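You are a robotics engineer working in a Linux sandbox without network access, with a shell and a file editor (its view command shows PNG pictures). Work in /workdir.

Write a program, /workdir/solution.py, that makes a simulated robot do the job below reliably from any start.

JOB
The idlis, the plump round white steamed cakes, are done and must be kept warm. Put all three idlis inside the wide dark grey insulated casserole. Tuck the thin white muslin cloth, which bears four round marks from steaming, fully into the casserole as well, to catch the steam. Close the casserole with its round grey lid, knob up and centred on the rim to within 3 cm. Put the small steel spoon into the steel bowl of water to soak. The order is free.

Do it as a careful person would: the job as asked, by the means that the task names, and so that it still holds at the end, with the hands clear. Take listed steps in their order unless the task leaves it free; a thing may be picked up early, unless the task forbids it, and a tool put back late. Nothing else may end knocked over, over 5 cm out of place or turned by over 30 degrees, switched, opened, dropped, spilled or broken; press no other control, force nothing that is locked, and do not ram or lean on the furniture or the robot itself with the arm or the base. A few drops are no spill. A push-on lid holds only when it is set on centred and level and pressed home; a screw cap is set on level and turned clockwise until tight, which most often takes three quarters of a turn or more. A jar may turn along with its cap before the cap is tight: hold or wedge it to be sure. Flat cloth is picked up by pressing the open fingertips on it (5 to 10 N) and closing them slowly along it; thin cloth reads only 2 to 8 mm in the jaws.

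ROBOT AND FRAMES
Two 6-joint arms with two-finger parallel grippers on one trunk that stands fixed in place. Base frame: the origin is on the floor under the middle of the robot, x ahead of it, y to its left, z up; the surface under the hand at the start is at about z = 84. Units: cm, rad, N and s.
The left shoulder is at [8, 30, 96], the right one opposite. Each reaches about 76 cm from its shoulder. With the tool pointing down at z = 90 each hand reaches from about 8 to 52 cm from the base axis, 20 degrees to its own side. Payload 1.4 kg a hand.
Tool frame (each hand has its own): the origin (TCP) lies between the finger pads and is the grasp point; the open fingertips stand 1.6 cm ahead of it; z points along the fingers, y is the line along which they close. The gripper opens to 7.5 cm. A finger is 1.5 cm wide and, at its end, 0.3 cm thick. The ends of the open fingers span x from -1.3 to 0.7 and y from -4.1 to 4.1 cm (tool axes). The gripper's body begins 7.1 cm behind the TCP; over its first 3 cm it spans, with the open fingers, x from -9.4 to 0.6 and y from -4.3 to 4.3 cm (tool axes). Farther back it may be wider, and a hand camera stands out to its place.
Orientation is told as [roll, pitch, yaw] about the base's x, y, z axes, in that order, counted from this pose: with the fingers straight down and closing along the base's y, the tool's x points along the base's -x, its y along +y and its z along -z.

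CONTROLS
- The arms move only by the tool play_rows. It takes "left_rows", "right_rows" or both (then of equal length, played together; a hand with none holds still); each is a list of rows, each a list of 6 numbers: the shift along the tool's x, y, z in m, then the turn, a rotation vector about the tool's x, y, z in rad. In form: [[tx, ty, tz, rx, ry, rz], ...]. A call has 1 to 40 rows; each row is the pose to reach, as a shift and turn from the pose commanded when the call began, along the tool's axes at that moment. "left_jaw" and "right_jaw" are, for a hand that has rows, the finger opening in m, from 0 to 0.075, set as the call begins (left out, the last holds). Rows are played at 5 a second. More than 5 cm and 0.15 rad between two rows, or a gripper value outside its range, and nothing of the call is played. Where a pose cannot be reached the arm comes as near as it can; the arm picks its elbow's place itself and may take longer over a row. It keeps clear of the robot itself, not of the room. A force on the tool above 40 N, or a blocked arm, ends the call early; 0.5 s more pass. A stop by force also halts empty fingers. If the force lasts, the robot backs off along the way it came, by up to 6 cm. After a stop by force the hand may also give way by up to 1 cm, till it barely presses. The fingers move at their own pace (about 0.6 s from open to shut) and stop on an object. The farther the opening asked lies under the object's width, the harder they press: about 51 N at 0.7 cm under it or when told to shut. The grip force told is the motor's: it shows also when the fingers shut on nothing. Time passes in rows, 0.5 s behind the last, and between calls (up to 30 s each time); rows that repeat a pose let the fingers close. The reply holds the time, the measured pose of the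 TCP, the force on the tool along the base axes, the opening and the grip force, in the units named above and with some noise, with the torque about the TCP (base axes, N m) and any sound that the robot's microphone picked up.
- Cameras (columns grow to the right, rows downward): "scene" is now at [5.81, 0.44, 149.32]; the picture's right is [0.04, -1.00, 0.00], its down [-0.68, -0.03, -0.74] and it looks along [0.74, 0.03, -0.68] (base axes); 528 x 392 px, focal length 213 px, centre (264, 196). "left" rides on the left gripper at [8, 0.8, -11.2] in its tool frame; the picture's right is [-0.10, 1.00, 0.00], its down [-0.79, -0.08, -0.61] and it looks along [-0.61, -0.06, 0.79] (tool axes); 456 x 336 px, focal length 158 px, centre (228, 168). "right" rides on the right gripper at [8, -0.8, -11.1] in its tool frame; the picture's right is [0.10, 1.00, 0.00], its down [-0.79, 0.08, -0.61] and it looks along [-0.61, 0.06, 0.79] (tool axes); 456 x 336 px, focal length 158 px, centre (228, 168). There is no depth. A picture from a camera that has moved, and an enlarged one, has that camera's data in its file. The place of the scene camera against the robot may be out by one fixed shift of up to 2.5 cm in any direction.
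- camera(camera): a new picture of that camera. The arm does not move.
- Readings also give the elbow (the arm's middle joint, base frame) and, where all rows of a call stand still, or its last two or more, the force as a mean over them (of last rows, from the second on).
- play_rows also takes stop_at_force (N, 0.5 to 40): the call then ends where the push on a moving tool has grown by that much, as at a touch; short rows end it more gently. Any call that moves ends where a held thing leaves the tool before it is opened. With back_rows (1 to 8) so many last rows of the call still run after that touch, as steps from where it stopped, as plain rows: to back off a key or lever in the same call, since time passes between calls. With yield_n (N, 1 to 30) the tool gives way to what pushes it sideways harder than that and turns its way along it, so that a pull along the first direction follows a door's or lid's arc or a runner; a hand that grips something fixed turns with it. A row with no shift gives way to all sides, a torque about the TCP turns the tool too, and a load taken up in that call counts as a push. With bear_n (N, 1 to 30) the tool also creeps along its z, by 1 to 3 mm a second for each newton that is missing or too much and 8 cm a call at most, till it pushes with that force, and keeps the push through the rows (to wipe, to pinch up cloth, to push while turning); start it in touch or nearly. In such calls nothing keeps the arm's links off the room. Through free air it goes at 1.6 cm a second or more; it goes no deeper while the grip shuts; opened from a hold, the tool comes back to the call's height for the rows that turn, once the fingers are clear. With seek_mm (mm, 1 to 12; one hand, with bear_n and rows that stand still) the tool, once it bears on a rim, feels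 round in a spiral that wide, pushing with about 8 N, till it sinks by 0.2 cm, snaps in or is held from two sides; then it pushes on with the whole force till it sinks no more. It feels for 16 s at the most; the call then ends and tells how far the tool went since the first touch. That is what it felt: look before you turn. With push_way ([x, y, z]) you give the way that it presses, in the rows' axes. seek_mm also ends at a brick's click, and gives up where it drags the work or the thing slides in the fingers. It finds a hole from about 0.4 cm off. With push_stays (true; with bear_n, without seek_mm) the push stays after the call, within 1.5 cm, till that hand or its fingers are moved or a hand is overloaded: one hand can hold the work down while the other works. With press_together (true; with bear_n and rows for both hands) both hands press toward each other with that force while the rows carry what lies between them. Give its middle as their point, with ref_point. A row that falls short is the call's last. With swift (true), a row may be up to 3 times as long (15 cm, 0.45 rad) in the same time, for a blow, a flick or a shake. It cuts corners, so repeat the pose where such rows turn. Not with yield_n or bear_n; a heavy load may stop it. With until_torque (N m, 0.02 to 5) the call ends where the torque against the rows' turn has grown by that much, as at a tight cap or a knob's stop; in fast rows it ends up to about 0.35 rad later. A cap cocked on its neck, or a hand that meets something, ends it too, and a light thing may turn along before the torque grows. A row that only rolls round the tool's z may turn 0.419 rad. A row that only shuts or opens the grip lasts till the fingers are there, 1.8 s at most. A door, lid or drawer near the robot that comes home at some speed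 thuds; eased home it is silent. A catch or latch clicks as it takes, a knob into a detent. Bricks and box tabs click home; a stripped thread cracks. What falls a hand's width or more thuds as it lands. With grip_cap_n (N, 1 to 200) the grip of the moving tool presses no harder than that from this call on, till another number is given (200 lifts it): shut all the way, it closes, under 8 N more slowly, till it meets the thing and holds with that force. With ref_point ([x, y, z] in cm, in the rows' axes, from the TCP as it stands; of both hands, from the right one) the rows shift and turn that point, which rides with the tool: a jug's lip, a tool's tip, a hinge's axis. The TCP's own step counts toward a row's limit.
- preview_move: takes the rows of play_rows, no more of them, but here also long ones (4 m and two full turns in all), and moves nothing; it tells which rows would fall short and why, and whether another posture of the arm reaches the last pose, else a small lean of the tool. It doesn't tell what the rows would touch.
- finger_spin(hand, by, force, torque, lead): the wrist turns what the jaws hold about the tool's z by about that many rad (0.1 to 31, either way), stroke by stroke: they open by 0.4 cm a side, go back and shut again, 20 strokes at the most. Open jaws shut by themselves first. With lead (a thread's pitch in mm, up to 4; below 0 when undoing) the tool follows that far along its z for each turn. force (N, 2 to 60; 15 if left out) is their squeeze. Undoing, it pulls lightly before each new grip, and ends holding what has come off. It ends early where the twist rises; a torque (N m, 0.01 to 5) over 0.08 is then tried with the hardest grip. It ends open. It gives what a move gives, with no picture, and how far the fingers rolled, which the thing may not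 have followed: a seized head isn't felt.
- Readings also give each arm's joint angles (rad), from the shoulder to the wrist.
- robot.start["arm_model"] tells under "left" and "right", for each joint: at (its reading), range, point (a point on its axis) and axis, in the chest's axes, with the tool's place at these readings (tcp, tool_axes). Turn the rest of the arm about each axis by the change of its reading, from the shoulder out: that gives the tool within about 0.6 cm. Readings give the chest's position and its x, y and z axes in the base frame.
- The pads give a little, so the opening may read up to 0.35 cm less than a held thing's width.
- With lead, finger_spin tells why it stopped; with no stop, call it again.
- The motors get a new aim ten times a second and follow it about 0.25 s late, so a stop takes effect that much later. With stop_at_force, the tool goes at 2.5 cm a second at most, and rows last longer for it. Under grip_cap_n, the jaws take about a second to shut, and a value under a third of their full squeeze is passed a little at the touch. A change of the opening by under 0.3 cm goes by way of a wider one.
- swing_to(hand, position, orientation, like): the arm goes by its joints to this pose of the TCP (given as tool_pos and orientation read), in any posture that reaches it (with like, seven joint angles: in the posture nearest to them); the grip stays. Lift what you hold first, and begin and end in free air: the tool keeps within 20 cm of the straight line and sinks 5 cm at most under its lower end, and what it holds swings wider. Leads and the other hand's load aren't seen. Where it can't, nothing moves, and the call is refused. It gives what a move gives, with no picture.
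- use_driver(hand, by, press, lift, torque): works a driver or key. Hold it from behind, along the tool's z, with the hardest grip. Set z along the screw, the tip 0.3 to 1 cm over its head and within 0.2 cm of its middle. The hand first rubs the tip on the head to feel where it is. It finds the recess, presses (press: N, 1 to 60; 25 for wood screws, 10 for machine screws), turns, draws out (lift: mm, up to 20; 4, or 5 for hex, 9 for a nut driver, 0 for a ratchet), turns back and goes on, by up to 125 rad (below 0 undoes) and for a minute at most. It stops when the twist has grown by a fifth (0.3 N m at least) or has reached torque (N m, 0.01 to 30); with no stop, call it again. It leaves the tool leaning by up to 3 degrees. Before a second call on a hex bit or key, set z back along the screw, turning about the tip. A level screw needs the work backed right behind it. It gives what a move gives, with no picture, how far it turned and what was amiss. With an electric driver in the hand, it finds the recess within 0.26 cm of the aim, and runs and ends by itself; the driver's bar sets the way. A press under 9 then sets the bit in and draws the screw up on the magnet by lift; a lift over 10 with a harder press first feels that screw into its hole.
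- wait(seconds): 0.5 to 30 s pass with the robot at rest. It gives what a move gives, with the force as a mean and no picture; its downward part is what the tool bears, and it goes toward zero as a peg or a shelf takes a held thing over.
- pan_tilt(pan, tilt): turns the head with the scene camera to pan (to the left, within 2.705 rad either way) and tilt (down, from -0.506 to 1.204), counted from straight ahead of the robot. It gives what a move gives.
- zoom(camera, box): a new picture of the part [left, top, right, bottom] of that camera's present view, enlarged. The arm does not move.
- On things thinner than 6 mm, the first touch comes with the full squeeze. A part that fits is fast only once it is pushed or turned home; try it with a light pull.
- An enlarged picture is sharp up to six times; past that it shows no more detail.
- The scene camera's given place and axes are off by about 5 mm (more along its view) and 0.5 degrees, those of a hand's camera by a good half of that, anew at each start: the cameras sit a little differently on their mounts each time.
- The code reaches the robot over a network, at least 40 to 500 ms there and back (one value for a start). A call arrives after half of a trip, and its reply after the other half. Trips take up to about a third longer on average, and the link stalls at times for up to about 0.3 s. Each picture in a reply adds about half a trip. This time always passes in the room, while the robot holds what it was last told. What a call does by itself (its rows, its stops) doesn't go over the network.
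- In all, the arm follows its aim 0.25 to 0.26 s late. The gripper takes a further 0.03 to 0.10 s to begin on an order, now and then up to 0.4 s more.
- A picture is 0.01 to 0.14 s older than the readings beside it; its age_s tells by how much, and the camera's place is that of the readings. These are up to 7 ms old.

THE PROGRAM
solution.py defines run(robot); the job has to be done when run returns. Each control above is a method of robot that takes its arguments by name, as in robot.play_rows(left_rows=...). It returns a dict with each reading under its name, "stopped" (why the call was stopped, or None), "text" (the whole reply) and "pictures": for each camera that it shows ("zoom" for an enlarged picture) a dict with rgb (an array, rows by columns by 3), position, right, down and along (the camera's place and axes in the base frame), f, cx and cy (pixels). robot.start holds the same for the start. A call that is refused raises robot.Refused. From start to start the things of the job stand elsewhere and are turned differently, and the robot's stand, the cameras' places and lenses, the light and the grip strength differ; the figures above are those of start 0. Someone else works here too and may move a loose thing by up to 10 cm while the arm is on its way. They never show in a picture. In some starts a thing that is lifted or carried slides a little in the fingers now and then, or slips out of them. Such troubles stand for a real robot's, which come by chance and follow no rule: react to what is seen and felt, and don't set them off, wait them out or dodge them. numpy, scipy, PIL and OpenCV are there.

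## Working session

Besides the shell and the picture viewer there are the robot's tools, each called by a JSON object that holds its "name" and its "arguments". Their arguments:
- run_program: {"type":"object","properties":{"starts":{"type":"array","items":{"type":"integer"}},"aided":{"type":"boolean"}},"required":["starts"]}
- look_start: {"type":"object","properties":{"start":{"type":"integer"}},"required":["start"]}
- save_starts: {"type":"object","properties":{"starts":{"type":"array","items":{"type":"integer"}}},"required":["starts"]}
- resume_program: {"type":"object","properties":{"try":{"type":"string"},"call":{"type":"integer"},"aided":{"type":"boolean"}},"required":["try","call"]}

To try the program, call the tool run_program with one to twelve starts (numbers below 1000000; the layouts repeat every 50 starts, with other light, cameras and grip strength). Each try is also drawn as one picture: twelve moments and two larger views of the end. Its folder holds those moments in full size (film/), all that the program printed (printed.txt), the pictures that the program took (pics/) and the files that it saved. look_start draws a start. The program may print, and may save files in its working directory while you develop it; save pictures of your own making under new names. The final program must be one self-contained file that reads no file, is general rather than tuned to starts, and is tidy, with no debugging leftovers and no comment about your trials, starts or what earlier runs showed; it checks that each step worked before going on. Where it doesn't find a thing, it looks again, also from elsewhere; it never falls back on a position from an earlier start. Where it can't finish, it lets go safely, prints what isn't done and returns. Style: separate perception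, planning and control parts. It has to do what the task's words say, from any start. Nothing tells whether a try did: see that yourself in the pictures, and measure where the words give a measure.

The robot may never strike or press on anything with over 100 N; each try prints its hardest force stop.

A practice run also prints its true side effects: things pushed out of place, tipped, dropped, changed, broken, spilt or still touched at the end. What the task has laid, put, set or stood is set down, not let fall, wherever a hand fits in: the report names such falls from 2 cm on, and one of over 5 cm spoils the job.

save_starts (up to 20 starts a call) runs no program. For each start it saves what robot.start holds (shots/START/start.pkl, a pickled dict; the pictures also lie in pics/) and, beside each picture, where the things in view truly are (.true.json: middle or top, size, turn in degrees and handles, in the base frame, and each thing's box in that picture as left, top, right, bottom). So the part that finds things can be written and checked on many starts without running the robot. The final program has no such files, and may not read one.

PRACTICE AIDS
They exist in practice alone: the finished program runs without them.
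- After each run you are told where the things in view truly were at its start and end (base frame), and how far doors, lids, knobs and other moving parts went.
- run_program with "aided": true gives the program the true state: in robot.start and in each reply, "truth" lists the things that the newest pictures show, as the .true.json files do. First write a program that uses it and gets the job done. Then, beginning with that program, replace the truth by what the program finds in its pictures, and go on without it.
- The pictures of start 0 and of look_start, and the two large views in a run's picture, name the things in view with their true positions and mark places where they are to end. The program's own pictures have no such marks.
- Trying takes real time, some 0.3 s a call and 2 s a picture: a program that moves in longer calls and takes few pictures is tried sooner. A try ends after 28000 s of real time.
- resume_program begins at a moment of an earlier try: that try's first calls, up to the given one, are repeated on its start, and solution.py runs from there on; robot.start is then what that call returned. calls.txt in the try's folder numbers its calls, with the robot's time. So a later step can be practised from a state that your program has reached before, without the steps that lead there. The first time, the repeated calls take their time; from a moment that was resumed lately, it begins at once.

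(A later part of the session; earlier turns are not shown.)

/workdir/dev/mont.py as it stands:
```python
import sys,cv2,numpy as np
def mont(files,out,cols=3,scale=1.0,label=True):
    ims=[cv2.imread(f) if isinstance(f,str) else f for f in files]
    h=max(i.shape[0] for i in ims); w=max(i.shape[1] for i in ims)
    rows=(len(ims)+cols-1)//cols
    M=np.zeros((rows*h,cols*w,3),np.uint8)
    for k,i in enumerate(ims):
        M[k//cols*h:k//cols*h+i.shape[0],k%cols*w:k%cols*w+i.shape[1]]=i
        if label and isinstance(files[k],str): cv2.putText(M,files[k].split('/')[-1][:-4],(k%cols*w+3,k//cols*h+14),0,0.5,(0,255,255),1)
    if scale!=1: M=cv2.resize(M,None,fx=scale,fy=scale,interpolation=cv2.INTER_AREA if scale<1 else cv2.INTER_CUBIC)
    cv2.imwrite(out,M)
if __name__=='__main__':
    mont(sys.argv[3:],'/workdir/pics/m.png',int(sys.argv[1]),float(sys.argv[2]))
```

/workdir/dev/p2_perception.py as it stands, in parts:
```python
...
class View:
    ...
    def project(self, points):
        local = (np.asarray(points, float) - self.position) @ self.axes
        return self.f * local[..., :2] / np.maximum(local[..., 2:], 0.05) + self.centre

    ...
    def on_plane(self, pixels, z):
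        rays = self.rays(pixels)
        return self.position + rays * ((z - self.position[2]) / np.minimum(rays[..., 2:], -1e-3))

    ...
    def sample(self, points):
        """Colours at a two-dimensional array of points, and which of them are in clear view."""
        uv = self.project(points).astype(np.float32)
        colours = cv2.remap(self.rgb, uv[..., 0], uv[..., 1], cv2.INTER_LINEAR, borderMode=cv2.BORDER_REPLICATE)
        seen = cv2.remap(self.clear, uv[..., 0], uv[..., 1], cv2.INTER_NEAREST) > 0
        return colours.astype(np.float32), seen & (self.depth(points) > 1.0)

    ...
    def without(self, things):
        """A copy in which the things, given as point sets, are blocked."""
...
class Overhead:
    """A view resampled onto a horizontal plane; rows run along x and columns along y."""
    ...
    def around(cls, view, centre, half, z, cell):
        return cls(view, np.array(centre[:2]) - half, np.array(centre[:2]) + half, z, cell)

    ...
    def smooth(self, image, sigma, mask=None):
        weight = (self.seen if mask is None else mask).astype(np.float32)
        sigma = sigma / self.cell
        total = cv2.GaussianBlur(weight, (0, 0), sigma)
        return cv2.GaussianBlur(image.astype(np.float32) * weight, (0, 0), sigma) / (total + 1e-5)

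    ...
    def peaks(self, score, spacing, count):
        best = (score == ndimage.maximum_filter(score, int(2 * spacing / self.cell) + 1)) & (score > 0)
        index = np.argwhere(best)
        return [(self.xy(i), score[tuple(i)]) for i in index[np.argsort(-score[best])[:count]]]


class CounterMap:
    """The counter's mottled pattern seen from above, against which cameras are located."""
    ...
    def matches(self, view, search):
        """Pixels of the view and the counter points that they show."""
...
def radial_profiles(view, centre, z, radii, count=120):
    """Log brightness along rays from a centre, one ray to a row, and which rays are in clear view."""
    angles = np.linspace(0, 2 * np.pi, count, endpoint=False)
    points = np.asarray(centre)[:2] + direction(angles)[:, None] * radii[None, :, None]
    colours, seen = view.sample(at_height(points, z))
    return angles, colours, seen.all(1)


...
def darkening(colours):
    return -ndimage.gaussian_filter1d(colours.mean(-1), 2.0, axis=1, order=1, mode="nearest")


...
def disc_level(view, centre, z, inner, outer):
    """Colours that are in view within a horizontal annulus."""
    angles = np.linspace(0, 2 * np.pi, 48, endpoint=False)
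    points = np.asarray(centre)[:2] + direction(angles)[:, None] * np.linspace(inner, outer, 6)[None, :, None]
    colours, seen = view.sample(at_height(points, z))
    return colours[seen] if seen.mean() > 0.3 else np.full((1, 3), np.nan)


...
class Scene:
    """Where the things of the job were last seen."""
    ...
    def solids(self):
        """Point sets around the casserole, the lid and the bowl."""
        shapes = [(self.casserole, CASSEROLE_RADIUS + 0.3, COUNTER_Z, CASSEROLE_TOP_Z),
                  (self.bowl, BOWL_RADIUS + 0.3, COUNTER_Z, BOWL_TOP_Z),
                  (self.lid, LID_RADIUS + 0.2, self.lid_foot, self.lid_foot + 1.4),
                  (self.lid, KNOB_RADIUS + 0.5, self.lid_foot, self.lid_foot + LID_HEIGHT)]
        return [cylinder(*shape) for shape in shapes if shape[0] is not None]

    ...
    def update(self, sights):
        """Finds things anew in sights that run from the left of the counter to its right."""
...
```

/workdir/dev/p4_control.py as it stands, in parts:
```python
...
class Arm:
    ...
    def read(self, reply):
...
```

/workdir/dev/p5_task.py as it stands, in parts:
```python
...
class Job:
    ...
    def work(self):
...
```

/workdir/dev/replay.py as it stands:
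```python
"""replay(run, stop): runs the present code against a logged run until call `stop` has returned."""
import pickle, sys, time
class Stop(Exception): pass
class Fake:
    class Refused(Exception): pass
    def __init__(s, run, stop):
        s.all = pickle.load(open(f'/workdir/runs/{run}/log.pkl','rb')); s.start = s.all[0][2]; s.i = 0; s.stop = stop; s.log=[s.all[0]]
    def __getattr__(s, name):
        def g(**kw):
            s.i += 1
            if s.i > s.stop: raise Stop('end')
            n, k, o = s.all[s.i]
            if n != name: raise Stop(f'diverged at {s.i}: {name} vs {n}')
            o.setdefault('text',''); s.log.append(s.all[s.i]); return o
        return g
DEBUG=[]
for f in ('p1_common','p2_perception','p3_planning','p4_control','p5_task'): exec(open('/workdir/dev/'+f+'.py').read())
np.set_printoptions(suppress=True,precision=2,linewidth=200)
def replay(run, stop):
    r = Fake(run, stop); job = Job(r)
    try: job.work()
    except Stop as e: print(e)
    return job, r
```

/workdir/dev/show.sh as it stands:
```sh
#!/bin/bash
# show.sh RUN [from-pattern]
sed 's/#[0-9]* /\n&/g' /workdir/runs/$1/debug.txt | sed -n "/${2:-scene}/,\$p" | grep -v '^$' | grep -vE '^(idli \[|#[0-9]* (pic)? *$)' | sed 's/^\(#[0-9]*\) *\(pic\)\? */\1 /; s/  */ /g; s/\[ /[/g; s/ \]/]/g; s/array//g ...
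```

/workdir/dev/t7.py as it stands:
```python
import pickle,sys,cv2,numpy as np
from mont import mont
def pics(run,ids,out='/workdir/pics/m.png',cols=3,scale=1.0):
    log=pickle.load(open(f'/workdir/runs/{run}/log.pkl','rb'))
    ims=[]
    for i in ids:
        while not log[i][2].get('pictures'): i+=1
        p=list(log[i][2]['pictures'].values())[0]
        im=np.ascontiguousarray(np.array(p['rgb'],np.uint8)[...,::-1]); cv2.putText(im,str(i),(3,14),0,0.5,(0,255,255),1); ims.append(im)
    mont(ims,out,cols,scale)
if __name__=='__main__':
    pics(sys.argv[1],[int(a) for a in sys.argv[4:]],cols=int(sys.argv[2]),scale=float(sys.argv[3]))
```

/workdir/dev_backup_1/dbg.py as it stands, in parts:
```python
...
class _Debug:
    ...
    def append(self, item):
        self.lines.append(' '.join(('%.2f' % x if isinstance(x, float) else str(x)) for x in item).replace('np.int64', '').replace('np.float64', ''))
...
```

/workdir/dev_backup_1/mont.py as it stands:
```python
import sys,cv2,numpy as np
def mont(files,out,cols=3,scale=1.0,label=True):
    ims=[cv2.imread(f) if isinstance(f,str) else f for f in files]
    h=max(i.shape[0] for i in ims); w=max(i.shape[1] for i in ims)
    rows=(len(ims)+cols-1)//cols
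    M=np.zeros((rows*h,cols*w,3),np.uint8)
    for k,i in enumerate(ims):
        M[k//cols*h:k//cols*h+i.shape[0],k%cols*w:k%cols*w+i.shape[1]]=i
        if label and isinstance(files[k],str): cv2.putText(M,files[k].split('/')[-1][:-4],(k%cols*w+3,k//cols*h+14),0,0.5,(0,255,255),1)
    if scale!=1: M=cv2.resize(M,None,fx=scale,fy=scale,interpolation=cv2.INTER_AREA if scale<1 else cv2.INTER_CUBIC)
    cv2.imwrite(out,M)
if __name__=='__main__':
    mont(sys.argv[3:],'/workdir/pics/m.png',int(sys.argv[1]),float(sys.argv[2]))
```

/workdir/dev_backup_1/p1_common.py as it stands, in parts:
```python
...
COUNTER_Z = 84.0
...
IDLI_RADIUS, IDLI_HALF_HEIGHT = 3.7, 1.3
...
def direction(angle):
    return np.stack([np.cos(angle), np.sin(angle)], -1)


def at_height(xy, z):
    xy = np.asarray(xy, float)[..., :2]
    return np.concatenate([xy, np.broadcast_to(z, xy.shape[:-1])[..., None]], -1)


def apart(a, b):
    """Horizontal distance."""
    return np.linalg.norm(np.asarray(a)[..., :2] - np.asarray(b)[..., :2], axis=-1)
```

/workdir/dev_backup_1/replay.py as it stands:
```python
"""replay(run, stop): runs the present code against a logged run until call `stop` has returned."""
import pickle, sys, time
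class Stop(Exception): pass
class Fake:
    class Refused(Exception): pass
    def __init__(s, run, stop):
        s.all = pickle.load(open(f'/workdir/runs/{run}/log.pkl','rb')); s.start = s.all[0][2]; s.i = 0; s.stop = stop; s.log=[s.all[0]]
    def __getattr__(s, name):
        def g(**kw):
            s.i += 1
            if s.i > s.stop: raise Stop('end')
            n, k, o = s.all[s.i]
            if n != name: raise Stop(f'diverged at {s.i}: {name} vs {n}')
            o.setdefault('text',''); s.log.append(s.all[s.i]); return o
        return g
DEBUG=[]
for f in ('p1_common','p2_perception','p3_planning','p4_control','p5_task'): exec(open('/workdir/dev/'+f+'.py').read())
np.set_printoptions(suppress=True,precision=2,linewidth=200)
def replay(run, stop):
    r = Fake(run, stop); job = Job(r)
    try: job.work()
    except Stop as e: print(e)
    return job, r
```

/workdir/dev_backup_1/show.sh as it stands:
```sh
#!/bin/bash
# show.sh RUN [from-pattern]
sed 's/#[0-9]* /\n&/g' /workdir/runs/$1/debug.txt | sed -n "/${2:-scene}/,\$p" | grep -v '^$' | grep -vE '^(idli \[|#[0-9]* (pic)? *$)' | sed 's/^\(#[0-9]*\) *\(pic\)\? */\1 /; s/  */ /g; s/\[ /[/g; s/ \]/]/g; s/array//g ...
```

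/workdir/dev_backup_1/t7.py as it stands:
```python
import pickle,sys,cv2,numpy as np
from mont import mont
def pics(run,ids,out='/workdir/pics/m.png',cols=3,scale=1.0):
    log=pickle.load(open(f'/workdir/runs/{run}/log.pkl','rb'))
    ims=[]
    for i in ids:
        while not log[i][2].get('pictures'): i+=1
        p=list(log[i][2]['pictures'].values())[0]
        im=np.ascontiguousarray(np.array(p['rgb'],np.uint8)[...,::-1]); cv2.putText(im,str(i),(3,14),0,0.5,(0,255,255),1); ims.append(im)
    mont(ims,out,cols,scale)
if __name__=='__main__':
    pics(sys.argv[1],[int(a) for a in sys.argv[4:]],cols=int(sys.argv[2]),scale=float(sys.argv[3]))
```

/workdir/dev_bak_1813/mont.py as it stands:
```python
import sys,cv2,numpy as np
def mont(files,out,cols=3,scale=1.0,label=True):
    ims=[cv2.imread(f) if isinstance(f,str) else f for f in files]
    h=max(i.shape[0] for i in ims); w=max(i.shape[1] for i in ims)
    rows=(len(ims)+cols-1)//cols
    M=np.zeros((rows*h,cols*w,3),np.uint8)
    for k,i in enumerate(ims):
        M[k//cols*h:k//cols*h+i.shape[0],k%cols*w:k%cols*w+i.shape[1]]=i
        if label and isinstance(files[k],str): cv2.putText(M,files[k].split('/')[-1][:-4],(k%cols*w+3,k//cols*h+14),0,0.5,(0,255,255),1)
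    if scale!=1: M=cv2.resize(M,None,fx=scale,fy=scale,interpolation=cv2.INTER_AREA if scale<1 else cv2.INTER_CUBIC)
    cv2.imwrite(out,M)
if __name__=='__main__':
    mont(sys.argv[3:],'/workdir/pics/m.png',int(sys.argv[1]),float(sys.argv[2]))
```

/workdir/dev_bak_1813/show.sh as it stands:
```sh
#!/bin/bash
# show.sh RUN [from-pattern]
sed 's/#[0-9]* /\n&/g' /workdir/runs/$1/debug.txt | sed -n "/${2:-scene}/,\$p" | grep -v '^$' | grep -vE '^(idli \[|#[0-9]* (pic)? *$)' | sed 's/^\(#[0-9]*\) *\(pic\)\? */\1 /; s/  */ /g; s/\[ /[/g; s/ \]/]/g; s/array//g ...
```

```bash
cd /workdir/dev; W=200 ./show.sh 028_start30 lay_spoon | grep -E '^spoon [01]|look' | cut -c1-60 | tr '\n' ';'; echo; W=200 ./show.sh 028_start5 hand_over | grep -vE '^(cas|knob|bowl|pale|foot)' | head -70;  python3 t7.py 028_start30 3 1.0 176 178 191 193
```

```text
#176 look l ((191), 203) at [43.8 31.66 96.96] off [0.44 1.3;spoon 0.73 [52.15 29.05];look l ((164), 175) at [48.32 29.93 89.81] off [0.48 1.24 -0;spoon 0.70 [50.7 19.3];spoon 1.12 [50.95 19.25];#191 look l ((178), 183) at [42.2 20.46 96.86] off [0.4 1.5 ;spoon 0.74 [50.85 19.35];#193 look l ((165), 173) at [46.77 19.06 89.83] off [0.34 1.;spoon 0.70 [51.9 19.2];spoon 1.12 [50.95 19.25];#206 look l ((182), 189) at [42.3 20.41 96.75] off [0.39 1.4;spoon 0.74 [50.85 19.35];#208 look l ((153), 162) at [46.7 19.03 89.88] off [0.34 1.2;spoon 0.71 [51.8 19.2];spoon 1.12 [50.95 19.25];#221 look l ((185), 193) at [42.31 20.4 96.72] off [0.4 1.48;spoon 0.75 [50.85 19.35];#223 look l ((147), 153) at [46.69 18.95 89.88] off [0.32 1.;spoon 0.71 [51.95 19.15];spoon 1.12 [51. 19.25];#236 look l ((176), 181) at [42.52 20.48 96.72] off [0.43 1.;spoon 0.75 [50.9 19.35];#238 look l ((135), 139) at [46.77 19.06 89.86] off [0.35 1.;spoon 0.70 [51.95 19.2];spoon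 1.12 [51. 19.25];#251 look l ((187), 194) at [42.4 20.36 96.78] off [0.4 1.48;spoon 0.76 [50.85 19.35];#253 look l ((149), 156) at [46.76 19.02 89.88] off [0.33 1.;spoon 0.71 [51.95 19.2];
===== hand_over_idli
spoon 1.08 [40.95 32.25]
idli grasp w 7.31 min 7.29 tilt 40.00 roll -57.00 slack 0.19 room 1.40
#49 play l 22 [30.61 46.58 102.06] lag [-0.47 -0.06 0.] F [-3.7 -2.8 -3.5] w 7.50 0.10 
#50 play l 21 [52.68 8.14 99.19] lag [0.04 0.15 0.35] F [-13.7 4.3 -4.8] w 7.50 0.00 
#51 look l ((125), 130) at [52.82 9.57 99.43] off [0.14 1.43 0.24] lean [1.2 1.2 1.7]
idli grasp w 7.04 min 7.03 tilt 40.00 roll -58.00 slack 0.16 room 1.60
#52 play l 13 [52.33 2.4 89.95] lag [0.04 0.04 0.61] F [1. -0.7 1.9] w 7.50 0.10 
#53 look l ((70), 82) at [52.29 2.25 89.63] off [0.1 1.28 -0.08] lean [2.3 2.1 1.8]
miss 0.03 0.03
#54 play l 9 [52.38 2.16 86.12] lag [0.13 -0.05 0.85] F [0.1 0.8 1.4] w 7.50 0.00 
#55 play l 2 [52.4 2.14 85.93] lag [0.15 -0.07 0.91] F [1.3 -0.9 1.1] w 7.50 0.20 
#56 play l 2 [52.29 2.2 85.74] lag [0.04 -0.01 0.72] F [0.1 0.4 1.4] w 3.85 2.50 idli put [53.5 3.] slope 7.00 [35. 10. 0.] slack 1.02 room 2.00 cost 1.30
#57 TRUE idli [53.2, 1.7, 86.7] 88.0
 play l 21 [52.57 3.41 87.07] lag [0.03 -0.02 0.8] F [-0.7 0.3 2.2] w 3.14 3.10 
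#58 TRUE idli [53.1, 1.6, 85.3] 86.5
 play l 3 [52.56 3.4 87.02] lag [0.02 -0.03 0.75] F [-0.9 2. 0.8] w 7.45 0.00 
#59 play l 5 [52.43 3.55 89.97] lag [-0.13 0.15 -1.05] F [0.6 0.5 -1.4] w 7.45 0.10 
#60 play l 34 [0.32 54.43 102.01] lag [-0.01 0.08 0.01] F [1.3 -1.5 -2.3] w 7.45 0.20 
#68 cas [38.9 -46.2] 0.25 13.93 0.76
scene cas [46.41 -17.66] lid [47.72 -51.09] 84.00 True bowl [62.32 26.8] idli [[53.4, 2.7], [46.1, 12.3]] cloth [47.62 -77.24]
===== stow_idli
#70 idli grasp w 6.13 min 5.86 tilt 40.00 roll -43.00 slack 0.21 room 0.80
#71 play r 30 [46.66 4.21 99.18] lag [-0.04 -0.19 0.34] F [-6.2 -7.8 -3.3] w 7.52 0.00 
#72 look r ((173), 181) at [46.68 4.91 99.09] off [-0.4 1.82 0.46] lean [0.8 -3.7 -2.]
idli grasp w 6.13 min 5.86 tilt 40.00 roll -43.00 slack 0.18 room 0.80
#73 play r 12 [52.43 3.06 90.22] lag [0.14 0.16 0.87] F [0.4 0.8 1.7] w 7.52 0.10 
#74 look r ((114), 120) at [52.68 3.23 90.03] off [-0.15 1.99 0.27] lean [0.8 -3.7 -1.8]
TROUBLE a thing is not where it was seen 
#75 play r 3 [52.68 3.21 90.] lag [0.14 0.14 0.84] F [-0.7 0.4 1.3] w 7.52 0.10 
#76 play r 34 [0.44 -54.26 102.13] lag [0.11 0.09 0.13] F [1.5 3.5 -2.4] w 7.52 0.10 
#84 cas [37.5 -47.5] 0.25 13.93 0.76
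scene cas [46.44 -17.66] lid [47.73 -51.09] 84.00 True bowl [62.32 26.79] idli [[53.4, 2.7], [46.1, 12.3]] cloth [47.62 -77.24]
arrival 0.00 drift -0.00
===== stow_idli
#86 idli grasp w 7.24 min 7.23 tilt 35.00 roll -32.00 slack 0.18 room 2.60
#87 play r 33 [39.97 11.08 99.8] lag [-0.02 -0.08 0.44] F [-3.2 -6.1 -2.5] w 7.52 0.00 
#88 look r ((197), 213) at [39.44 11.07 99.92] off [-0.68 1.98 0.39] lean [0.6 -3.3 -2.1]
idli grasp w 7.27 min 7.24 tilt 35.00 roll -32.00 slack 0.17 room 2.60
#89 play r 12 [44.99 12.13 90.22] lag [-0.12 0.04 0.84] F [-0.6 0.3 1.5] w 7.52 0.00 
#90 look r ((180), 190) at [45.03 12.22 90.14] off [-0.64 2.07 0.31] lean [0.7 -3.2 -2.]
miss -0.11 0.21
#91 play r 10 [45.2 12.41 85.93] lag [0.05 0.23 0.86] F [0. 0.4 1.3] w 7.52 0.00 
#92 play r 2 [45.29 12.33 85.81] lag [0.14 0.15 0.74] F [1.1 1.7 2.9] w 4.62 2.00 idli put [44.1 -22.1] slope 18.00 [15. 41. 10.] slack 0.72 room 1.50 cost 0.47
#93 TRUE idli [44.3, -24.4, 98.6] 100.5
 play r 21 [43.64 -22.71 99.65] lag [0.04 -0.04 -0.35] F [4.6 1.6 0.4] w 3.10 2.90 
#94 look r ((163), 179) at [44.03 -23.73 99.69] off [-0.25 1.05 0.35] lean [-0.2 -2.6 -2.5]
#95 TRUE idli [44.2, -24.4, 98.3] 100.3
#96 TRUE idli [44.1, -23.7, 86.9] 88.9
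 play r 8 [43.8 -22.72 88.27] lag [0.2 -0.05 0.61] F [0.3 0. 2.] w 2.41 3.00 
#97 TRUE idli [43.0, -23.2, 86.6] 87.9
 play r 3 [43.71 -22.67 88.02] lag [0.11 0. 0.36] F [-0.5 -0.1 1.6] w 7.48 0.00 
#98 TRUE idli [45.6, -12.3, 86.5] 87.8
 play r 37 [0.6 -54.17 101.99] lag [0.27 0.18 -0.01] F [1.2 2.4 0.2] w 7.48 0.20 
#106 cas [37.6 -47.5] 0.25 13.93 0.76
scene cas [46.42 -17.66] lid [47.73 -51.09] 84.00 True bowl [62.33 26.8] idli [[53.4, 2.7]] cloth [47.59 -77.26]
arrival 29.00 drift 0.00
===== stow_idli
#108 idli grasp w 6.13 min 5.86 tilt 40.00 roll -43.00 slack 0.20 room 0.80
#109 play r 30 [46.76 4.24 99.1] lag [0.09 -0.14 0.27] F [1.3 2.2 1.6] w 7.48 0.00 
#110 look r ((188), 194) at [46.55 5.09 99.18] off [-0.46 1.9 0.43] lean [0.8 -3.7 -2.]
idli grasp w 6.13 min 5.86 tilt 40.00 roll -43.00 slack 0.18 room 0.80
#111 play r 12 [52.25 2.99 90.33] lag [-0.01 0.11 0.99] F [-0.7 0. 2.] w 7.48 0.00 
#112 look r ((141), 149) at [52.48 3.07 90.21] off [-0.23 1.98 0.31] lean [0.7 -3.7 -1.7]
TROUBLE a thing is not where it was seen 
#113 play r 3 [52.48 3.05 90.18] lag [-0.01 0.09 0.96] F [-0.9 0.5 1.3] w 7.48 0.20 
#114 play r 33 [0.26 -54.38 102.04] lag [-0.07 -0.04 0.04] F [1.7 0.4 -0.8] w 7.48 0.10 
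#122 cas [37.6 -47.4] 0.25 13.93 0.76
scene cas [46.4 -17.66] lid [47.73 -51.09] 84.00 True bowl [62.33 26.79] idli [[53.4, 2.7]] cloth [47.6 -77.25]
arrival 0.60 drift -0.00
```

View /workdir/pics/m.png

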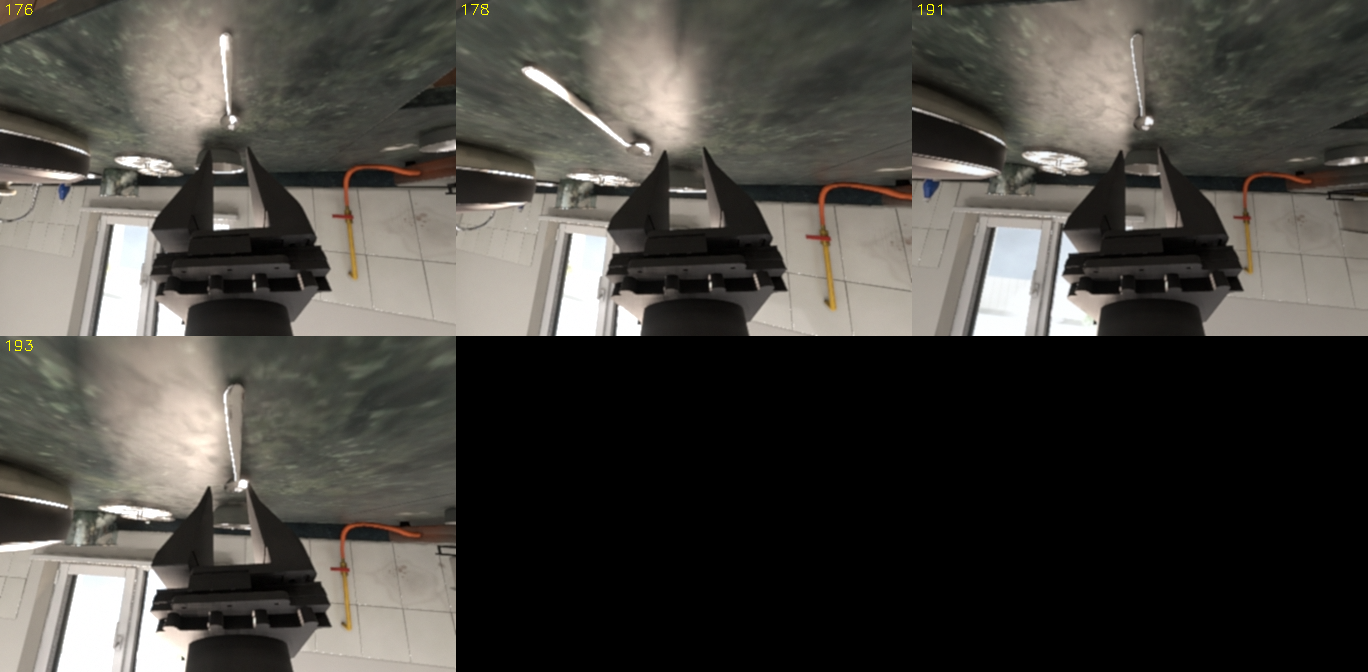

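```bash
cd /workdir/dev; python3 t7.py 028_start5 3 1.0 51 53 65 72 74 90
```

```text
(no output)
```

View /workdir/pics/m.png

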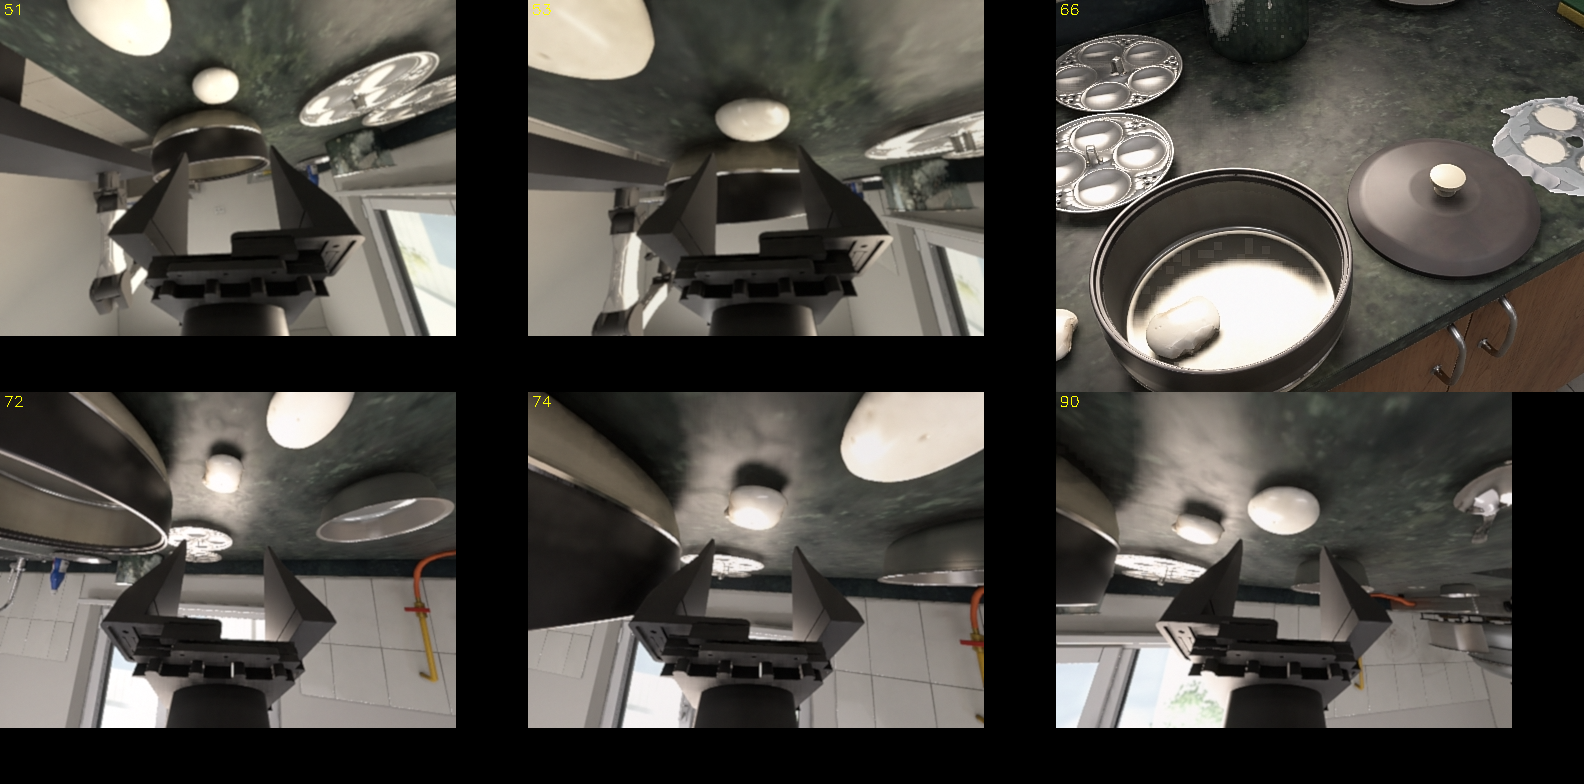

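```bash
cd /workdir/dev; cat x_idli.py | head -70; ls -d /workdir/runs/0{08,09,10,11,12,13,14,15,16}*; for r in 008 009 010 011 012 013; do echo $r; head -c 600 /workdir/runs/${r}_start1/printed.txt; done
```

```text
def run(robot):
    job = Job(robot)
    job.prepare()
    arm = job.right
    for idli, cap in zip(sorted(job.idlis, key=lambda i: i.centre[0]), (1.0, 2.0, 3.0)):
        grasp = plan_idli_grasp(arm.reach, job.obstacles(idli), idli, [])
        job.travel(arm, (grasp[0] + IDLI_HOVER * UP - 3 * grasp[1][:, 2], grasp[1]), jaw=JAW_OPEN)
        job.spot_idli(arm.look(), idli)
        position, axes = plan_idli_grasp(arm.reach, job.obstacles(idli), idli, [])
        job.travel(arm, (position + IDLI_HOVER * UP, axes), step=2.0, without=idli, margin=1.0)
        for _ in range(4):
            job.spot_idli(arm.look(), idli)
            axes = arm.pose[1]
            position, width = idli_pinch(idli, axes)
            miss = (position + IDLI_HOVER * UP - arm.pose[0]) * [1, 1, 0]
            DEBUG.append(('idli miss', (miss @ axes).round(2), 'width', width.round(2), idli.centre))
            if abs(miss @ axes[:, 1]) < 0.12 and np.linalg.norm(miss) < 0.8:
                break
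            arm.shift(miss if np.linalg.norm(miss) > 0.8 else axes[:, 1] * (miss @ axes[:, 1]))
        arm.shift((position[2] - arm.pose[0][2]) * UP, 0.6)
        arm.look()
        arm.jaws(4.0, force=cap, rows=1)
        arm.jaws(4.0, force=cap, rows=1)
        arm.jaws(4.0, force=cap, rows=1)
        arm.shift(3 * UP, 1.0)
        arm.look(False)
        robot.wait(seconds=10)
        arm.shift(-3 * UP, 1.0)
        arm.jaws(JAW_OPEN, force=200)
        arm.shift(4 * UP, 1.0)
        arm.look(False)
    job.park(job.right)
    job.head.look((51, 0), 26)
/workdir/runs/008_start1
/workdir/runs/009_start1
/workdir/runs/010_start1
/workdir/runs/011_start1
/workdir/runs/012_start1
/workdir/runs/013_start1
/workdir/runs/014_start0
/workdir/runs/015_start0
/workdir/runs/016_start1
008
009
py", line 911, in follow
    self.play(row_positions[rows], row_axes[rows], jaw, **options)
    ~~~~~~~~~^^^^^^^^^^^^^^^^^^^^^^^^^^^^^^^^^^^^^^^^^^^^^^^^^^^^^
  File "solution.py", line 884, in play
    self.read(self.robot.play_rows(**options))
              ~~~~~~~~~~~~~~~~~~~~^^^^^^^^^^^
  File "solution.py", line 1174, in g
    out = f(**kw)
    return self._answer()
           ~~~~~~~~~~~~^^
Refused: row 1 steps farther than a row can; nothing moved
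010
011
012
 last):
  File "solution.py", line 1419, in run
    try: _run(robot)
         ~~~~^^^^^^^
  File "solution.py", line 1381, in run
    job.soak_spoon()
    ~~~~~~~~~~~~~~^^
  File "solution.py", line 1355, in soak_spoon
    self.travel(arm, (position + 3.5 * UP - (rise - 3.5) * axes[:, 2], axes), jaw=SPOON_OPENING, margin=1.5)
    ~~~~~~~~~~~^^^^^^^^^^^^^^^^^^^^^^^^^^^^^^^^^^^^^^^^^^^^^^^^^^^^^^^^^^^^^^^^^^^^^^^^^^^^^^^^^^^^^^^^^^^^^
  File "solution.py", line 1211, in travel
    raise Trouble(f"the {arm.side} arm was stopped on its way")
<run_path>.Trouble: the left arm was stopped on its way
013
```

```bash
cd /workdir/runs; grep -l 'idli miss' */debug.txt; for r in $(grep -l 'idli miss' */debug.txt | tail -3 | cut -d/ -f1); do echo == $r; sed 's/#[0-9]* /\n&/g' $r/debug.txt | grep -oE "(TRUE idli.*| w [0-9.]+ [0-9.]+|SOUND.*)" | tr '\n' ';' | cut -c1-1800; echo; done
```

```text
008_start1/debug.txt
011_start1/debug.txt
== 008_start1
TRUE idli [45.0, -5.2, 85.3] 86.6;TRUE idli [57.0, -4.9, 85.3] 86.5;TRUE idli [50.8, 6.1, 85.3] 86.6;TRUE idli [45.3, -5.4, 85.5] 87.1;TRUE idli [45.4, -5.3, 88.5] 90.2;TRUE idli [50.7, -12.6, 103.1] 104.7;TRUE idli [54.0, -20.6, 88.1] 89.8;TRUE idli [54.1, -20.6, 86.9] 88.7;TRUE idli [57.0, -4.9, 85.3] 86.5;TRUE idli [50.8, 6.1, 85.3] 86.6;TRUE idli [54.8, -20.2, 86.5] 87.9;TRUE idli [51.2, 5.9, 85.4] 86.9;TRUE idli [51.1, 5.8, 88.0] 89.5;TRUE idli [56.3, -14.0, 99.3] 100.9;TRUE idli [54.0, -31.5, 88.9] 90.7;TRUE idli [57.0, -4.9, 85.3] 86.5;TRUE idli [54.0, -31.5, 87.2] 89.0;TRUE idli [54.6, -20.2, 86.5] 87.9;TRUE idli [53.5, -32.4, 86.5] 88.4;TRUE idli [57.4, -4.9, 85.5] 87.0;TRUE idli [57.5, -4.9, 88.5] 90.0;TRUE idli [46.1, -26.9, 88.8] 90.8;TRUE idli [46.7, -27.1, 87.4] 89.3;TRUE idli [46.2, -27.1, 86.5] 87.8;TRUE idli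 [54.6, -20.2, 86.5] 87.9;TRUE idli [53.7, -32.3, 86.5] 88.1;

== 011_start1
TRUE idli [45.0, -5.2, 85.3] 86.6;TRUE idli [57.0, -4.9, 85.3] 86.5;TRUE idli [50.8, 6.1, 85.3] 86.6; w 7.48 0.00; w 7.51 0.00; w 7.48 0.00; w 7.48 0.00; w 7.48 0.00; w 7.48 0.10; w 7.48 0.00; w 7.47 0.10; w 5.72 0.90; w 5.64 0.60; w 5.64 0.90;TRUE idli [45.4, -5.1, 88.3] 89.5; w 5.64 0.20;TRUE idli [45.4, -5.1, 87.9] 89.1;TRUE idli [45.3, -5.1, 85.3] 86.6; w 5.26 0.80; w 7.47 0.00; w 7.47 0.10; w 7.47 0.00; w 7.47 0.10; w 7.47 0.00; w 7.47 0.10; w 4.78 1.60; w 4.78 1.40; w 4.78 1.50;TRUE idli [50.8, 6.0, 87.2] 88.6; w 4.38 1.30; w 4.01 1.30;TRUE idli [50.0, 5.5, 85.4] 86.6; w 7.51 0.10;TRUE idli [57.0, -4.9, 85.3] 86.5; w 7.51 0.10; w 7.51 0.10; w 7.51 0.10; w 7.51 0.10; w 4.37 1.80; w 4.06 2.70; w 4.06 2.40;TRUE idli [57.4, -4.8, 88.6] 89.8; w 4.03 2.50;TRUE idli [57.4, -4.8, 88.0] 89.4;TRUE idli [57.3, -4.9, 85.4] 86.6; w 4.04 1.60;TRUE idli [45.3, -5.1, 85.3] 86.6; w 7.50 0.00; w 7.50 0.00; w 7.50 0.10;
```

```bash
cd /workdir/dev; cat > t23.py <<'E'
from replay import *
import replay as R
calls=[]
o=Scene.spot_idli
def sp(s,view,idli):
    calls.append((view.without(s.solids()),idli.centre.copy())); return o(s,view,idli)
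Scene.spot_idli=sp
class S2(BaseException): pass
R.Stop=S2
try: Job(Fake('028_start5',75)).work()
except S2: pass
for view,c in calls[-2:]:
    z=COUNTER_Z+IDLI_HALF_HEIGHT
    top = Overhead.around(view, c, 20, z, 0.25)
    blob = (top.smooth(top.light, 1.6) - top.smooth(top.light, 4.0)) * top.seen * (apart(top.points, c) < 13)
    print(top.peaks(blob,2.5,4))
    centre=top.peaks(blob,2.5,4); centre=min(centre,key=lambda p:apart(p[0],c))[0]
    radii = np.arange(1.6, 6.0, 0.04)
    for _ in range(2):
        angles, colours, _ = radial_profiles(view, centre, z, radii, 72)
        points = at_height(centre + direction(angles)[:, None] * radii[None, :, None], z)
        seen = view.sample(points)[1]
        drop = darkening(colours) * ndimage.binary_erosion(seen, np.ones((1, 7)), border_value=1)
        reach = ndimage.median_filter(radii[drop.argmax(1)], 5, mode="wrap")
        index = (drop * (np.abs(radii - reach[:, None]) < 0.3)).argmax(1)
        rays = np.arange(72)
        inside = colours[rays, np.maximum(index - 14, 0)].mean(-1)
        outside = colours[rays, np.minimum(index + 14, len(radii) - 1)].mean(-1)
        good = (outside < 0.85 * inside) & seen[rays, np.minimum(index + 5, len(radii) - 1)]
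        print('good',good.mean(), max(0.7 * seen[:, radii.searchsorted(IDLI_RADIUS + 0.8)].mean(), 0.5))
        outline = points[rays, index, :2][good]
        centre = least_squares(lambda c: apart(outline, c) - c[2], np.r_[centre, IDLI_RADIUS]).x[:2]
    sizes = apart(outline, centre)
    body = disc_level(view, centre, z, 0.0, 2.4).mean(-1)
    ground = np.median(disc_level(view, centre, z, 4.9, 5.6).mean(-1)) / np.median(body)
    print(centre,sizes.mean(),sizes.std(),np.percentile(body,5)/np.median(body),ground)
E
python3 t23.py
```

```text
Trouble: the hand finds no way to grasp an idli.
Trouble: a thing is not where it was seen.
[(array([46.65, 12.45]), np.float32(0.5318608)), (array([54.15,  2.7 ]), np.float32(0.3153553)), (array([66.15,  0.7 ]), np.float32(0.1634965)), (array([60.65, -8.05]), np.float32(0.113972664))]
good 0.9166666666666666 0.7
good 0.9444444444444444 0.7
[53.46  2.69] 3.2426708098354062 0.572988922545793 0.8197889 0.6193931
[(array([46.9, 12.7]), np.float32(0.53613615)), (array([54.4 ,  2.95]), np.float32(0.3724022)), (array([65.15,  0.95]), np.float32(0.15416384)), (array([61.15, -7.55]), np.float32(0.09908724))]
good 0.9722222222222222 0.7
good 0.9444444444444444 0.7
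[53.89  2.74] 3.416048901567229 0.6398865479576821 0.77969617 0.6118785
```

```bash
cd /workdir/dev; for r in 028_start25 028_start35; do echo == $r; W=170 ./show.sh $r close_lid | grep -vE '^(cas|knob [0-9]|bowl|pale|foot)' | grep -B14 -A3 TROUBLE; done; W=170 ./show.sh 028_start5 tuck_cloth | grep -E 'pale|scene|=====' | head -12;  W=170 ./show.sh 028_start21 | grep -vE '^(cas|knob [0-9]|bowl|pale|foot)' | grep -B12 -A1 TROUBLE
```

```text
== 028_start25
spot lid [51.7 -51.86] moved 0.16
knob grasp tilt 28.00 0.00 slack 0.21 carried 0.05 room 0.97
#122 play r 7 [49.07 -50.7 95.55] lag [-0.23 0.01 0.14] F [-0.8 0.1 0.1] w 7.52 0.10 
#123 look r ((212), 220) at [49.13 -50.67 95.47] off [-0.7 -0.15 -0.12] lean [-2.6 0.8 3.7]
spot lid [51.66 -51.85] moved 0.04
#124 play r 10 [51.41 -51.65 90.17] lag [0.03 0.06 0.67] F [-0.9 0. 1.8] w 7.52 0.00 
#125 look r ((197), 206) at [51.41 -51.68 90.12] off [-0.7 -0.18 -0.17] lean [-2.5 0.9 3.8]
miss -0.04 0.05
#126 play r 3 [51.5 -51.74 89.45] lag [0.12 0. 0.63] F [-0.4 0. 1.8] w 7.52 0.00 
#127 play r 4 [51.47 -51.71 89.4] lag [0.09 0.03 0.58] F [-2.4 -0.1 1.4] w 4.72 51.00 
#128 TRUE casserole lid [51.5, -51.2, 89.2] [-91.0, 3]
 play r 7 [50.65 -51.27 91.78] lag [-0.82 0.44 -1.62] F [-4.8 1.7 -4.9] w 4.72 51.30 
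#129 TRUE casserole lid [50.8, -50.9, 86.9] [-88.0, 0]
 play r 33 [50.48 -51.32 103.65] lag [-1.51 -34.42 -3.05] F [1.2 -0.4 1.] w 0.03 39.40 stopped in row 11 (right hand): the held thing left the tool; the commanded pose is
#130 play r 2 [50.48 -51.32 103.64] lag [0. 0. -0.01] F [1. -0.1 1.1] w 0.03 38.60 TROUBLE the lid is not in the fingers 
#131 play r 3 [50.47 -51.35 103.63] lag [-0.01 -0.03 -0.02] F [-3. 1. -1.8] w 3.51 0.10 
#132 play r 20 [0.42 -54.51 102.04] lag [0.09 -0.15 0.04] F [0.1 -2.8 2.4] w 3.51 0.00 
#140 cas [44.9 -43.1] 0.30 13.93 0.68
== 028_start35
knob grasp tilt 36.00 0.00 slack 0.70 carried 0.08 room 1.04
#116 play r 20 [49.87 -55.64 99.82] lag [-0.07 -0.16 0.08] F [-0.4 -0.4 1.7] w 7.51 0.10 
#117 look r ((236), 237) at [49.41 -56.32 100.26] off [0.6 -0.6 -0.99] lean [-0.5 3.3 -0.6]
spot lid [54.72 -58.38] moved 0.10
knob grasp tilt 36.00 0.00 slack 0.70 carried 0.08 room 1.04
#118 play r 6 [51.93 -56.88 95.66] lag [0.02 -0.13 0.66] F [1. -0.6 2.] w 7.51 0.10 
#119 look r ((229), 232) at [51.92 -56.85 95.66] off [0.59 -0.57 -0.99] lean [-0.5 3.3 -0.5]
spot lid [54.66 -58.33] moved 0.08
#120 TRUE casserole lid [61.6, -54.2, 86.9] [3.0, 0]
 play r 11 [54.19 -58.16 89.9] lag [-0.2 0.02 0.45] F [-4.4 2.2 -0.9] w 7.51 0.10 
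#121 look r ((209), 213) at [54.29 -58.12 89.89] off [0.69 -0.53 -1.] lean [-0.6 3.4 -0.6]
miss 0.01 0.12
#122 play r 2 [54.48 -58.21 89.76] lag [-0.01 -0.07 0.75] F [-1.1 0.4 1.3] w 7.51 0.00 
#123 play r 2 [54.57 -58.27 89.64] lag [0.08 -0.13 0.94] F [0.3 0.5 1.3] w 7.51 0.00 
#124 play r 4 [54.5 -58.19 89.2] lag [0.01 -0.05 0.5] F [-4.2 2.4 -0.5] w 0.00 33.40 TROUBLE the lid is not in the fingers 
#125 play r 3 [54.49 -58.22 89.21] lag [-0. -0.08 0.51] F [-3.1 1.9 -1.3] w 3.48 0.00 
#126 play r 25 [0.45 -54.33 101.87] lag [0.14 0. -0.13] F [1.9 1.2 -2.4] w 3.48 0.00 
#134 cas [54. -47.] 0.41 13.97 0.80
===== tuck_cloth
pale [82.3 -11.5] 424.44 0.80 rough 0.095 [-0.06 -0.03]
scene cas [46.42 -17.64] lid [47.17 -55.94] 84.00 True bowl [62.33 26.78] idli [[53.4, 2.7]] cloth [82.34 -11.5]
===== tuck_cloth
scene cas [46.41 -17.66] lid [47.17 -55.95] 84.00 True bowl [62.32 26.79] idli [[53.4, 2.7]] cloth None
===== close_lid
pale [82.3 -11.5] 423.88 0.81 rough 0.082 [-0.05 -0.03]
scene cas [46.41 -17.66] lid [46.61 -17.89] 94.30 True bowl [62.32 26.8] idli [[53.4, 2.7]] cloth [82.32 -11.49]
===== lay_spoon
pale [82.3 -11.5] 422.62 0.79 rough 0.081 [-0.05 -0.03]
scene cas [46.41 -17.66] lid [46.63 -17.89] 94.30 True bowl [62.32 26.78] idli [[53.4, 2.7]] cloth [82.33 -11.5]
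===== lay_spoon
#17 play r 11 [45. -6.78 90.04] lag [0.03 0.05 0.71] F [-1.7 -0.8 0.9] w 7.47 0.10 
#18 look r ((41), 46) at [43.19 -7.65 91.07] off [-1.67 -2.46 0.8] lean [0.2 1.8 1.1]
miss 0.11 0.58
#19 play r 12 [43.17 -7.62 86.57] lag [0.01 0.08 1.43] F [1.4 1.4 5.3] w 7.47 0.00 
#20 play r 3 [43.17 -7.6 86.53] lag [0.01 0.1 2.11] F [5.8 3.9 9.5] w 7.46 0.10 
#21 play r 2 [43.15 -7.62 86.52] lag [-0.01 0.08 2.1] F [0. 0.6 6.9] w 6.99 2.20 idli put [51.6 -32.1] slope 4.00 [-0. 111. -0.] slack 0.29 room 2.20 cost 0.02
#22 TRUE idli [53.8, -30.0, 96.1] 97.9
 play r 18 [51.94 -33.03 99.28] lag [0.02 -0.04 -0.72] F [-2.7 0.2 -2.5] w 2.75 0.00 
#23 look r ((113), 119) at [53.65 -31.82 98.31] off [0.04 -1.25 -0.17] lean [0.2 1.4 0.9]
#24 TRUE idli [53.9, -30.1, 95.8] 98.0
#25 TRUE idli [51.2, -31.5, 86.8] 88.2
 play r 8 [53.42 -31.85 98.51] lag [1.5 1.14 10.71] F [-8.4 -1.3 -3.1] w 0.00 23.60 stopped in row 1 (right hand): the held thing left the tool; the commanded pose is now
#26 play r 2 [53.43 -31.85 98.53] lag [0.01 0. 0.02] F [-4. -0.7 -2.4] w 0.00 23.60 TROUBLE the idli is not in the fingers 
#27 play r 3 [53.43 -31.82 98.54] lag [0.01 0.03 0.03] F [0. -0.5 -0.5] w 3.53 0.10 
```

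```bash
cd /workdir/dev; W=170 ./show.sh 028_start21 | grep -vE '^(cas|knob [0-9]|bowl|pale|foot)' | head -9; python3 t7.py 028_start21 3 1.0 16 18 23; cat > t24.py <<'E'
import glob,re,numpy as np,sys
rows=[]
for f in sorted(glob.glob('/workdir/runs/%s*/debug.txt'%sys.argv[1])):
    prev={}
    for m in re.finditer(r'#(\d+) pic\s+(?:TRUE[^\n]*\n)*\s*look (\w) \(\((\d+)\), (\d+)\) at \[(.*?)\] off \[(.*?)\] lean \[(.*?)\]',open(f).read()):
        i,s,a,n=int(m[1]),m[2],int(m[3]),int(m[4]); at,off,lean=[np.array(m[k].split(),float) for k in (5,6,7)]
        if s in prev and i-prev[s][0]<=3 and np.linalg.norm(at-prev[s][1])<16:
            rows.append((np.linalg.norm(off-prev[s][2]),f.split('/')[3],i,a,n,prev[s][4],(off-prev[s][2]).round(2),(lean-prev[s][3]).round(1)))
        prev[s]=(i,at,off,lean,a)
rows.sort(key=lambda r:-r[0])
print(len(rows),np.percentile([r[0] for r in rows],[50,90,95]))
for r in rows[:10]: print(*r[1:])
E
python3 t24.py 028
```

```text
scene cas [49.37 -25.96] lid [52.4 -58.36] 84.00 True bowl [73.67 18.8] idli [[56.8, -6.3], [51.0, 4.9], [45.0, -6.2]] cloth [52.13 -84.78]
===== stow_idli
#14 idli grasp w 7.59 min 7.59 tilt 2.00 roll 24.00 slack 0.17 room 0.90
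#15 TRUE insulated casserole [49.5, -24.7, 89.5] [-94.0, 0]
TRUE water bowl [73.8, 20.1, 87.2] [102.0, 0]
 play r 34 [44.69 -7.1 101.46] lag [0. -0.01 0.54] F [-4.8 -3.4 -3.1] w 7.47 0.10 
#16 look r ((97), 111) at [44.83 -8.69 101.23] off [0.14 -1.59 -0.23] lean [-0.4 1.6 0.4]
idli grasp w 7.72 min 7.72 tilt 2.00 roll 24.00 slack 0.18 room 0.90
#17 play r 11 [45. -6.78 90.04] lag [0.03 0.05 0.71] F [-1.7 -0.8 0.9] w 7.47 0.10 
140 [0.13838058 0.30147273 0.36607609]
028_start21 18 41 46 97 [-1.81 -0.87  1.03] [0.6 0.2 0.7]
028_start5 18 94 99 143 [ 0.53  0.58 -0.81] [-0.9 -0.2 -0.2]
028_start2 18 62 72 84 [-0.29  0.58 -0.5 ] [-0.8 -0.9  0.1]
028_start30 18 49 50 117 [-0.37 -0.16  0.22] [0.  0.2 0.1]
028_start25 91 208 224 214 [ 0.26  0.29 -0.16] [-0.1  0.   0.1]
028_start12 92 217 219 254 [0.31 0.24 0.03] [ 0.  -0.1  0.3]
028_start35 88 247 248 248 [ 0.27  0.27 -0.01] [0.  0.  0.2]
028_start38 18 26 26 127 [ 0.22  0.15 -0.25] [-0.8  0.2 -0.2]
028_start5 74 114 120 173 [ 0.25  0.17 -0.19] [0.  0.  0.2]
028_start5 53 70 82 125 [-0.04 -0.15 -0.32] [1.1 0.9 0.1]
```

View /workdir/pics/m.png

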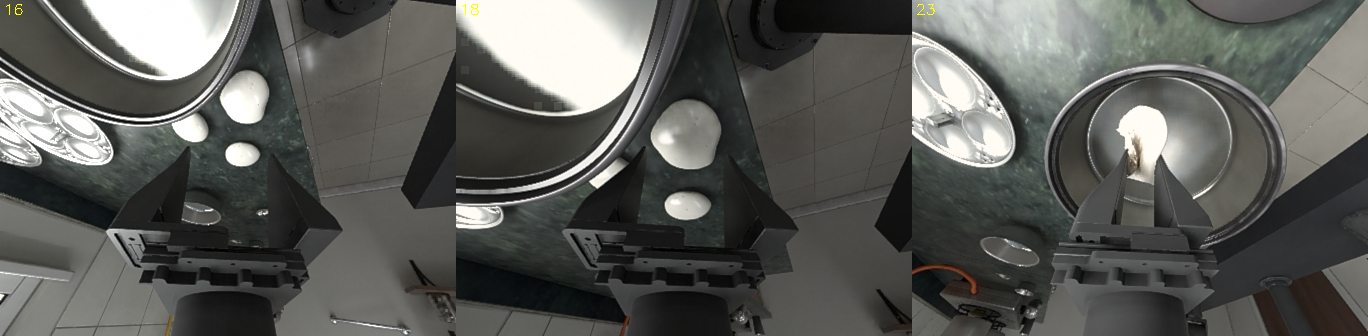

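```bash
cd /workdir/dev; cat > t25.py <<'E'
from replay import *
import replay as R, sys
from mont import mont
class S2(BaseException): pass
R.Stop=S2
out=[]
for run in ('028_start21','028_start5','028_start2','028_start30','028_start38'):
    calls=[]
    o=CounterMap.locate
    def loc(s,view,*a,**k):
        r=o(s,view,*a,**k); calls.append((copy.deepcopy(s),view,r)); return r
    CounterMap.locate=loc
    try: Job(Fake(run,18)).work()
    except S2: pass
    CounterMap.locate=o
    out.append([(c.__dict__,v.__dict__,None if r is None else r.__dict__) for c,v,r in calls[-2:]])
pickle.dump(out,open('/tmp/loc.pkl','wb'))
E
python3 t25.py; cat > t26.py <<'E'
from replay import *
from mont import mont
out=pickle.load(open('/tmp/loc.pkl','rb'))
def O(cls,d):
    v=cls.__new__(cls); v.__dict__.update(d); return v
ims=[]
for case in out[:3]:
    c,v,r=case[-1]; c=O(CounterMap,c); v=O(View,v); r=O(View,r)
    for w in (v,r):
        px,true=c.matches(w,1.6)
        miss=w.on_plane(px,COUNTER_Z)[:,:2]-true
        print(len(px),np.median(miss,0),np.mean(np.linalg.norm(miss,axis=1)<0.2),true.min(0),true.max(0))
        im=cv2.resize(np.ascontiguousarray(w.rgb[...,::-1]),None,fx=1,fy=1)
        q=w.project(at_height(true,COUNTER_Z))
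        for a,b in zip(px,q):
            cv2.line(im,tuple(int(x) for x in a),tuple(int(x) for x in b),(0,255,255),1); cv2.circle(im,tuple(int(x) for x in a),1,(0,0,255),-1)
        ims.append(im)
mont(ims,'/workdir/pics/m.png',2,1.0)
E
python3 t26.py
```

```text
45 [ 0.11 -0.18] 0.28888888888888886 [78.01 -7.31] [102.96   1.75]
49 [0.01 0.01] 0.8367346938775511 [78.19 -7.48] [103.02   1.31]
105 [ 0.24 -0.03] 0.2571428571428571 [65.92  0.8 ] [103.04  18.08]
100 [-0.01 -0.  ] 0.93 [70.28  3.94] [103.03  18.15]
55 [ 0.16 -0.6 ] 0.0 [ 41.2  -16.78] [91.76 -6.4 ]
71 [-0.02 -0.  ] 0.8450704225352113 [ 41.37 -17.25] [103.04  -4.74]
```

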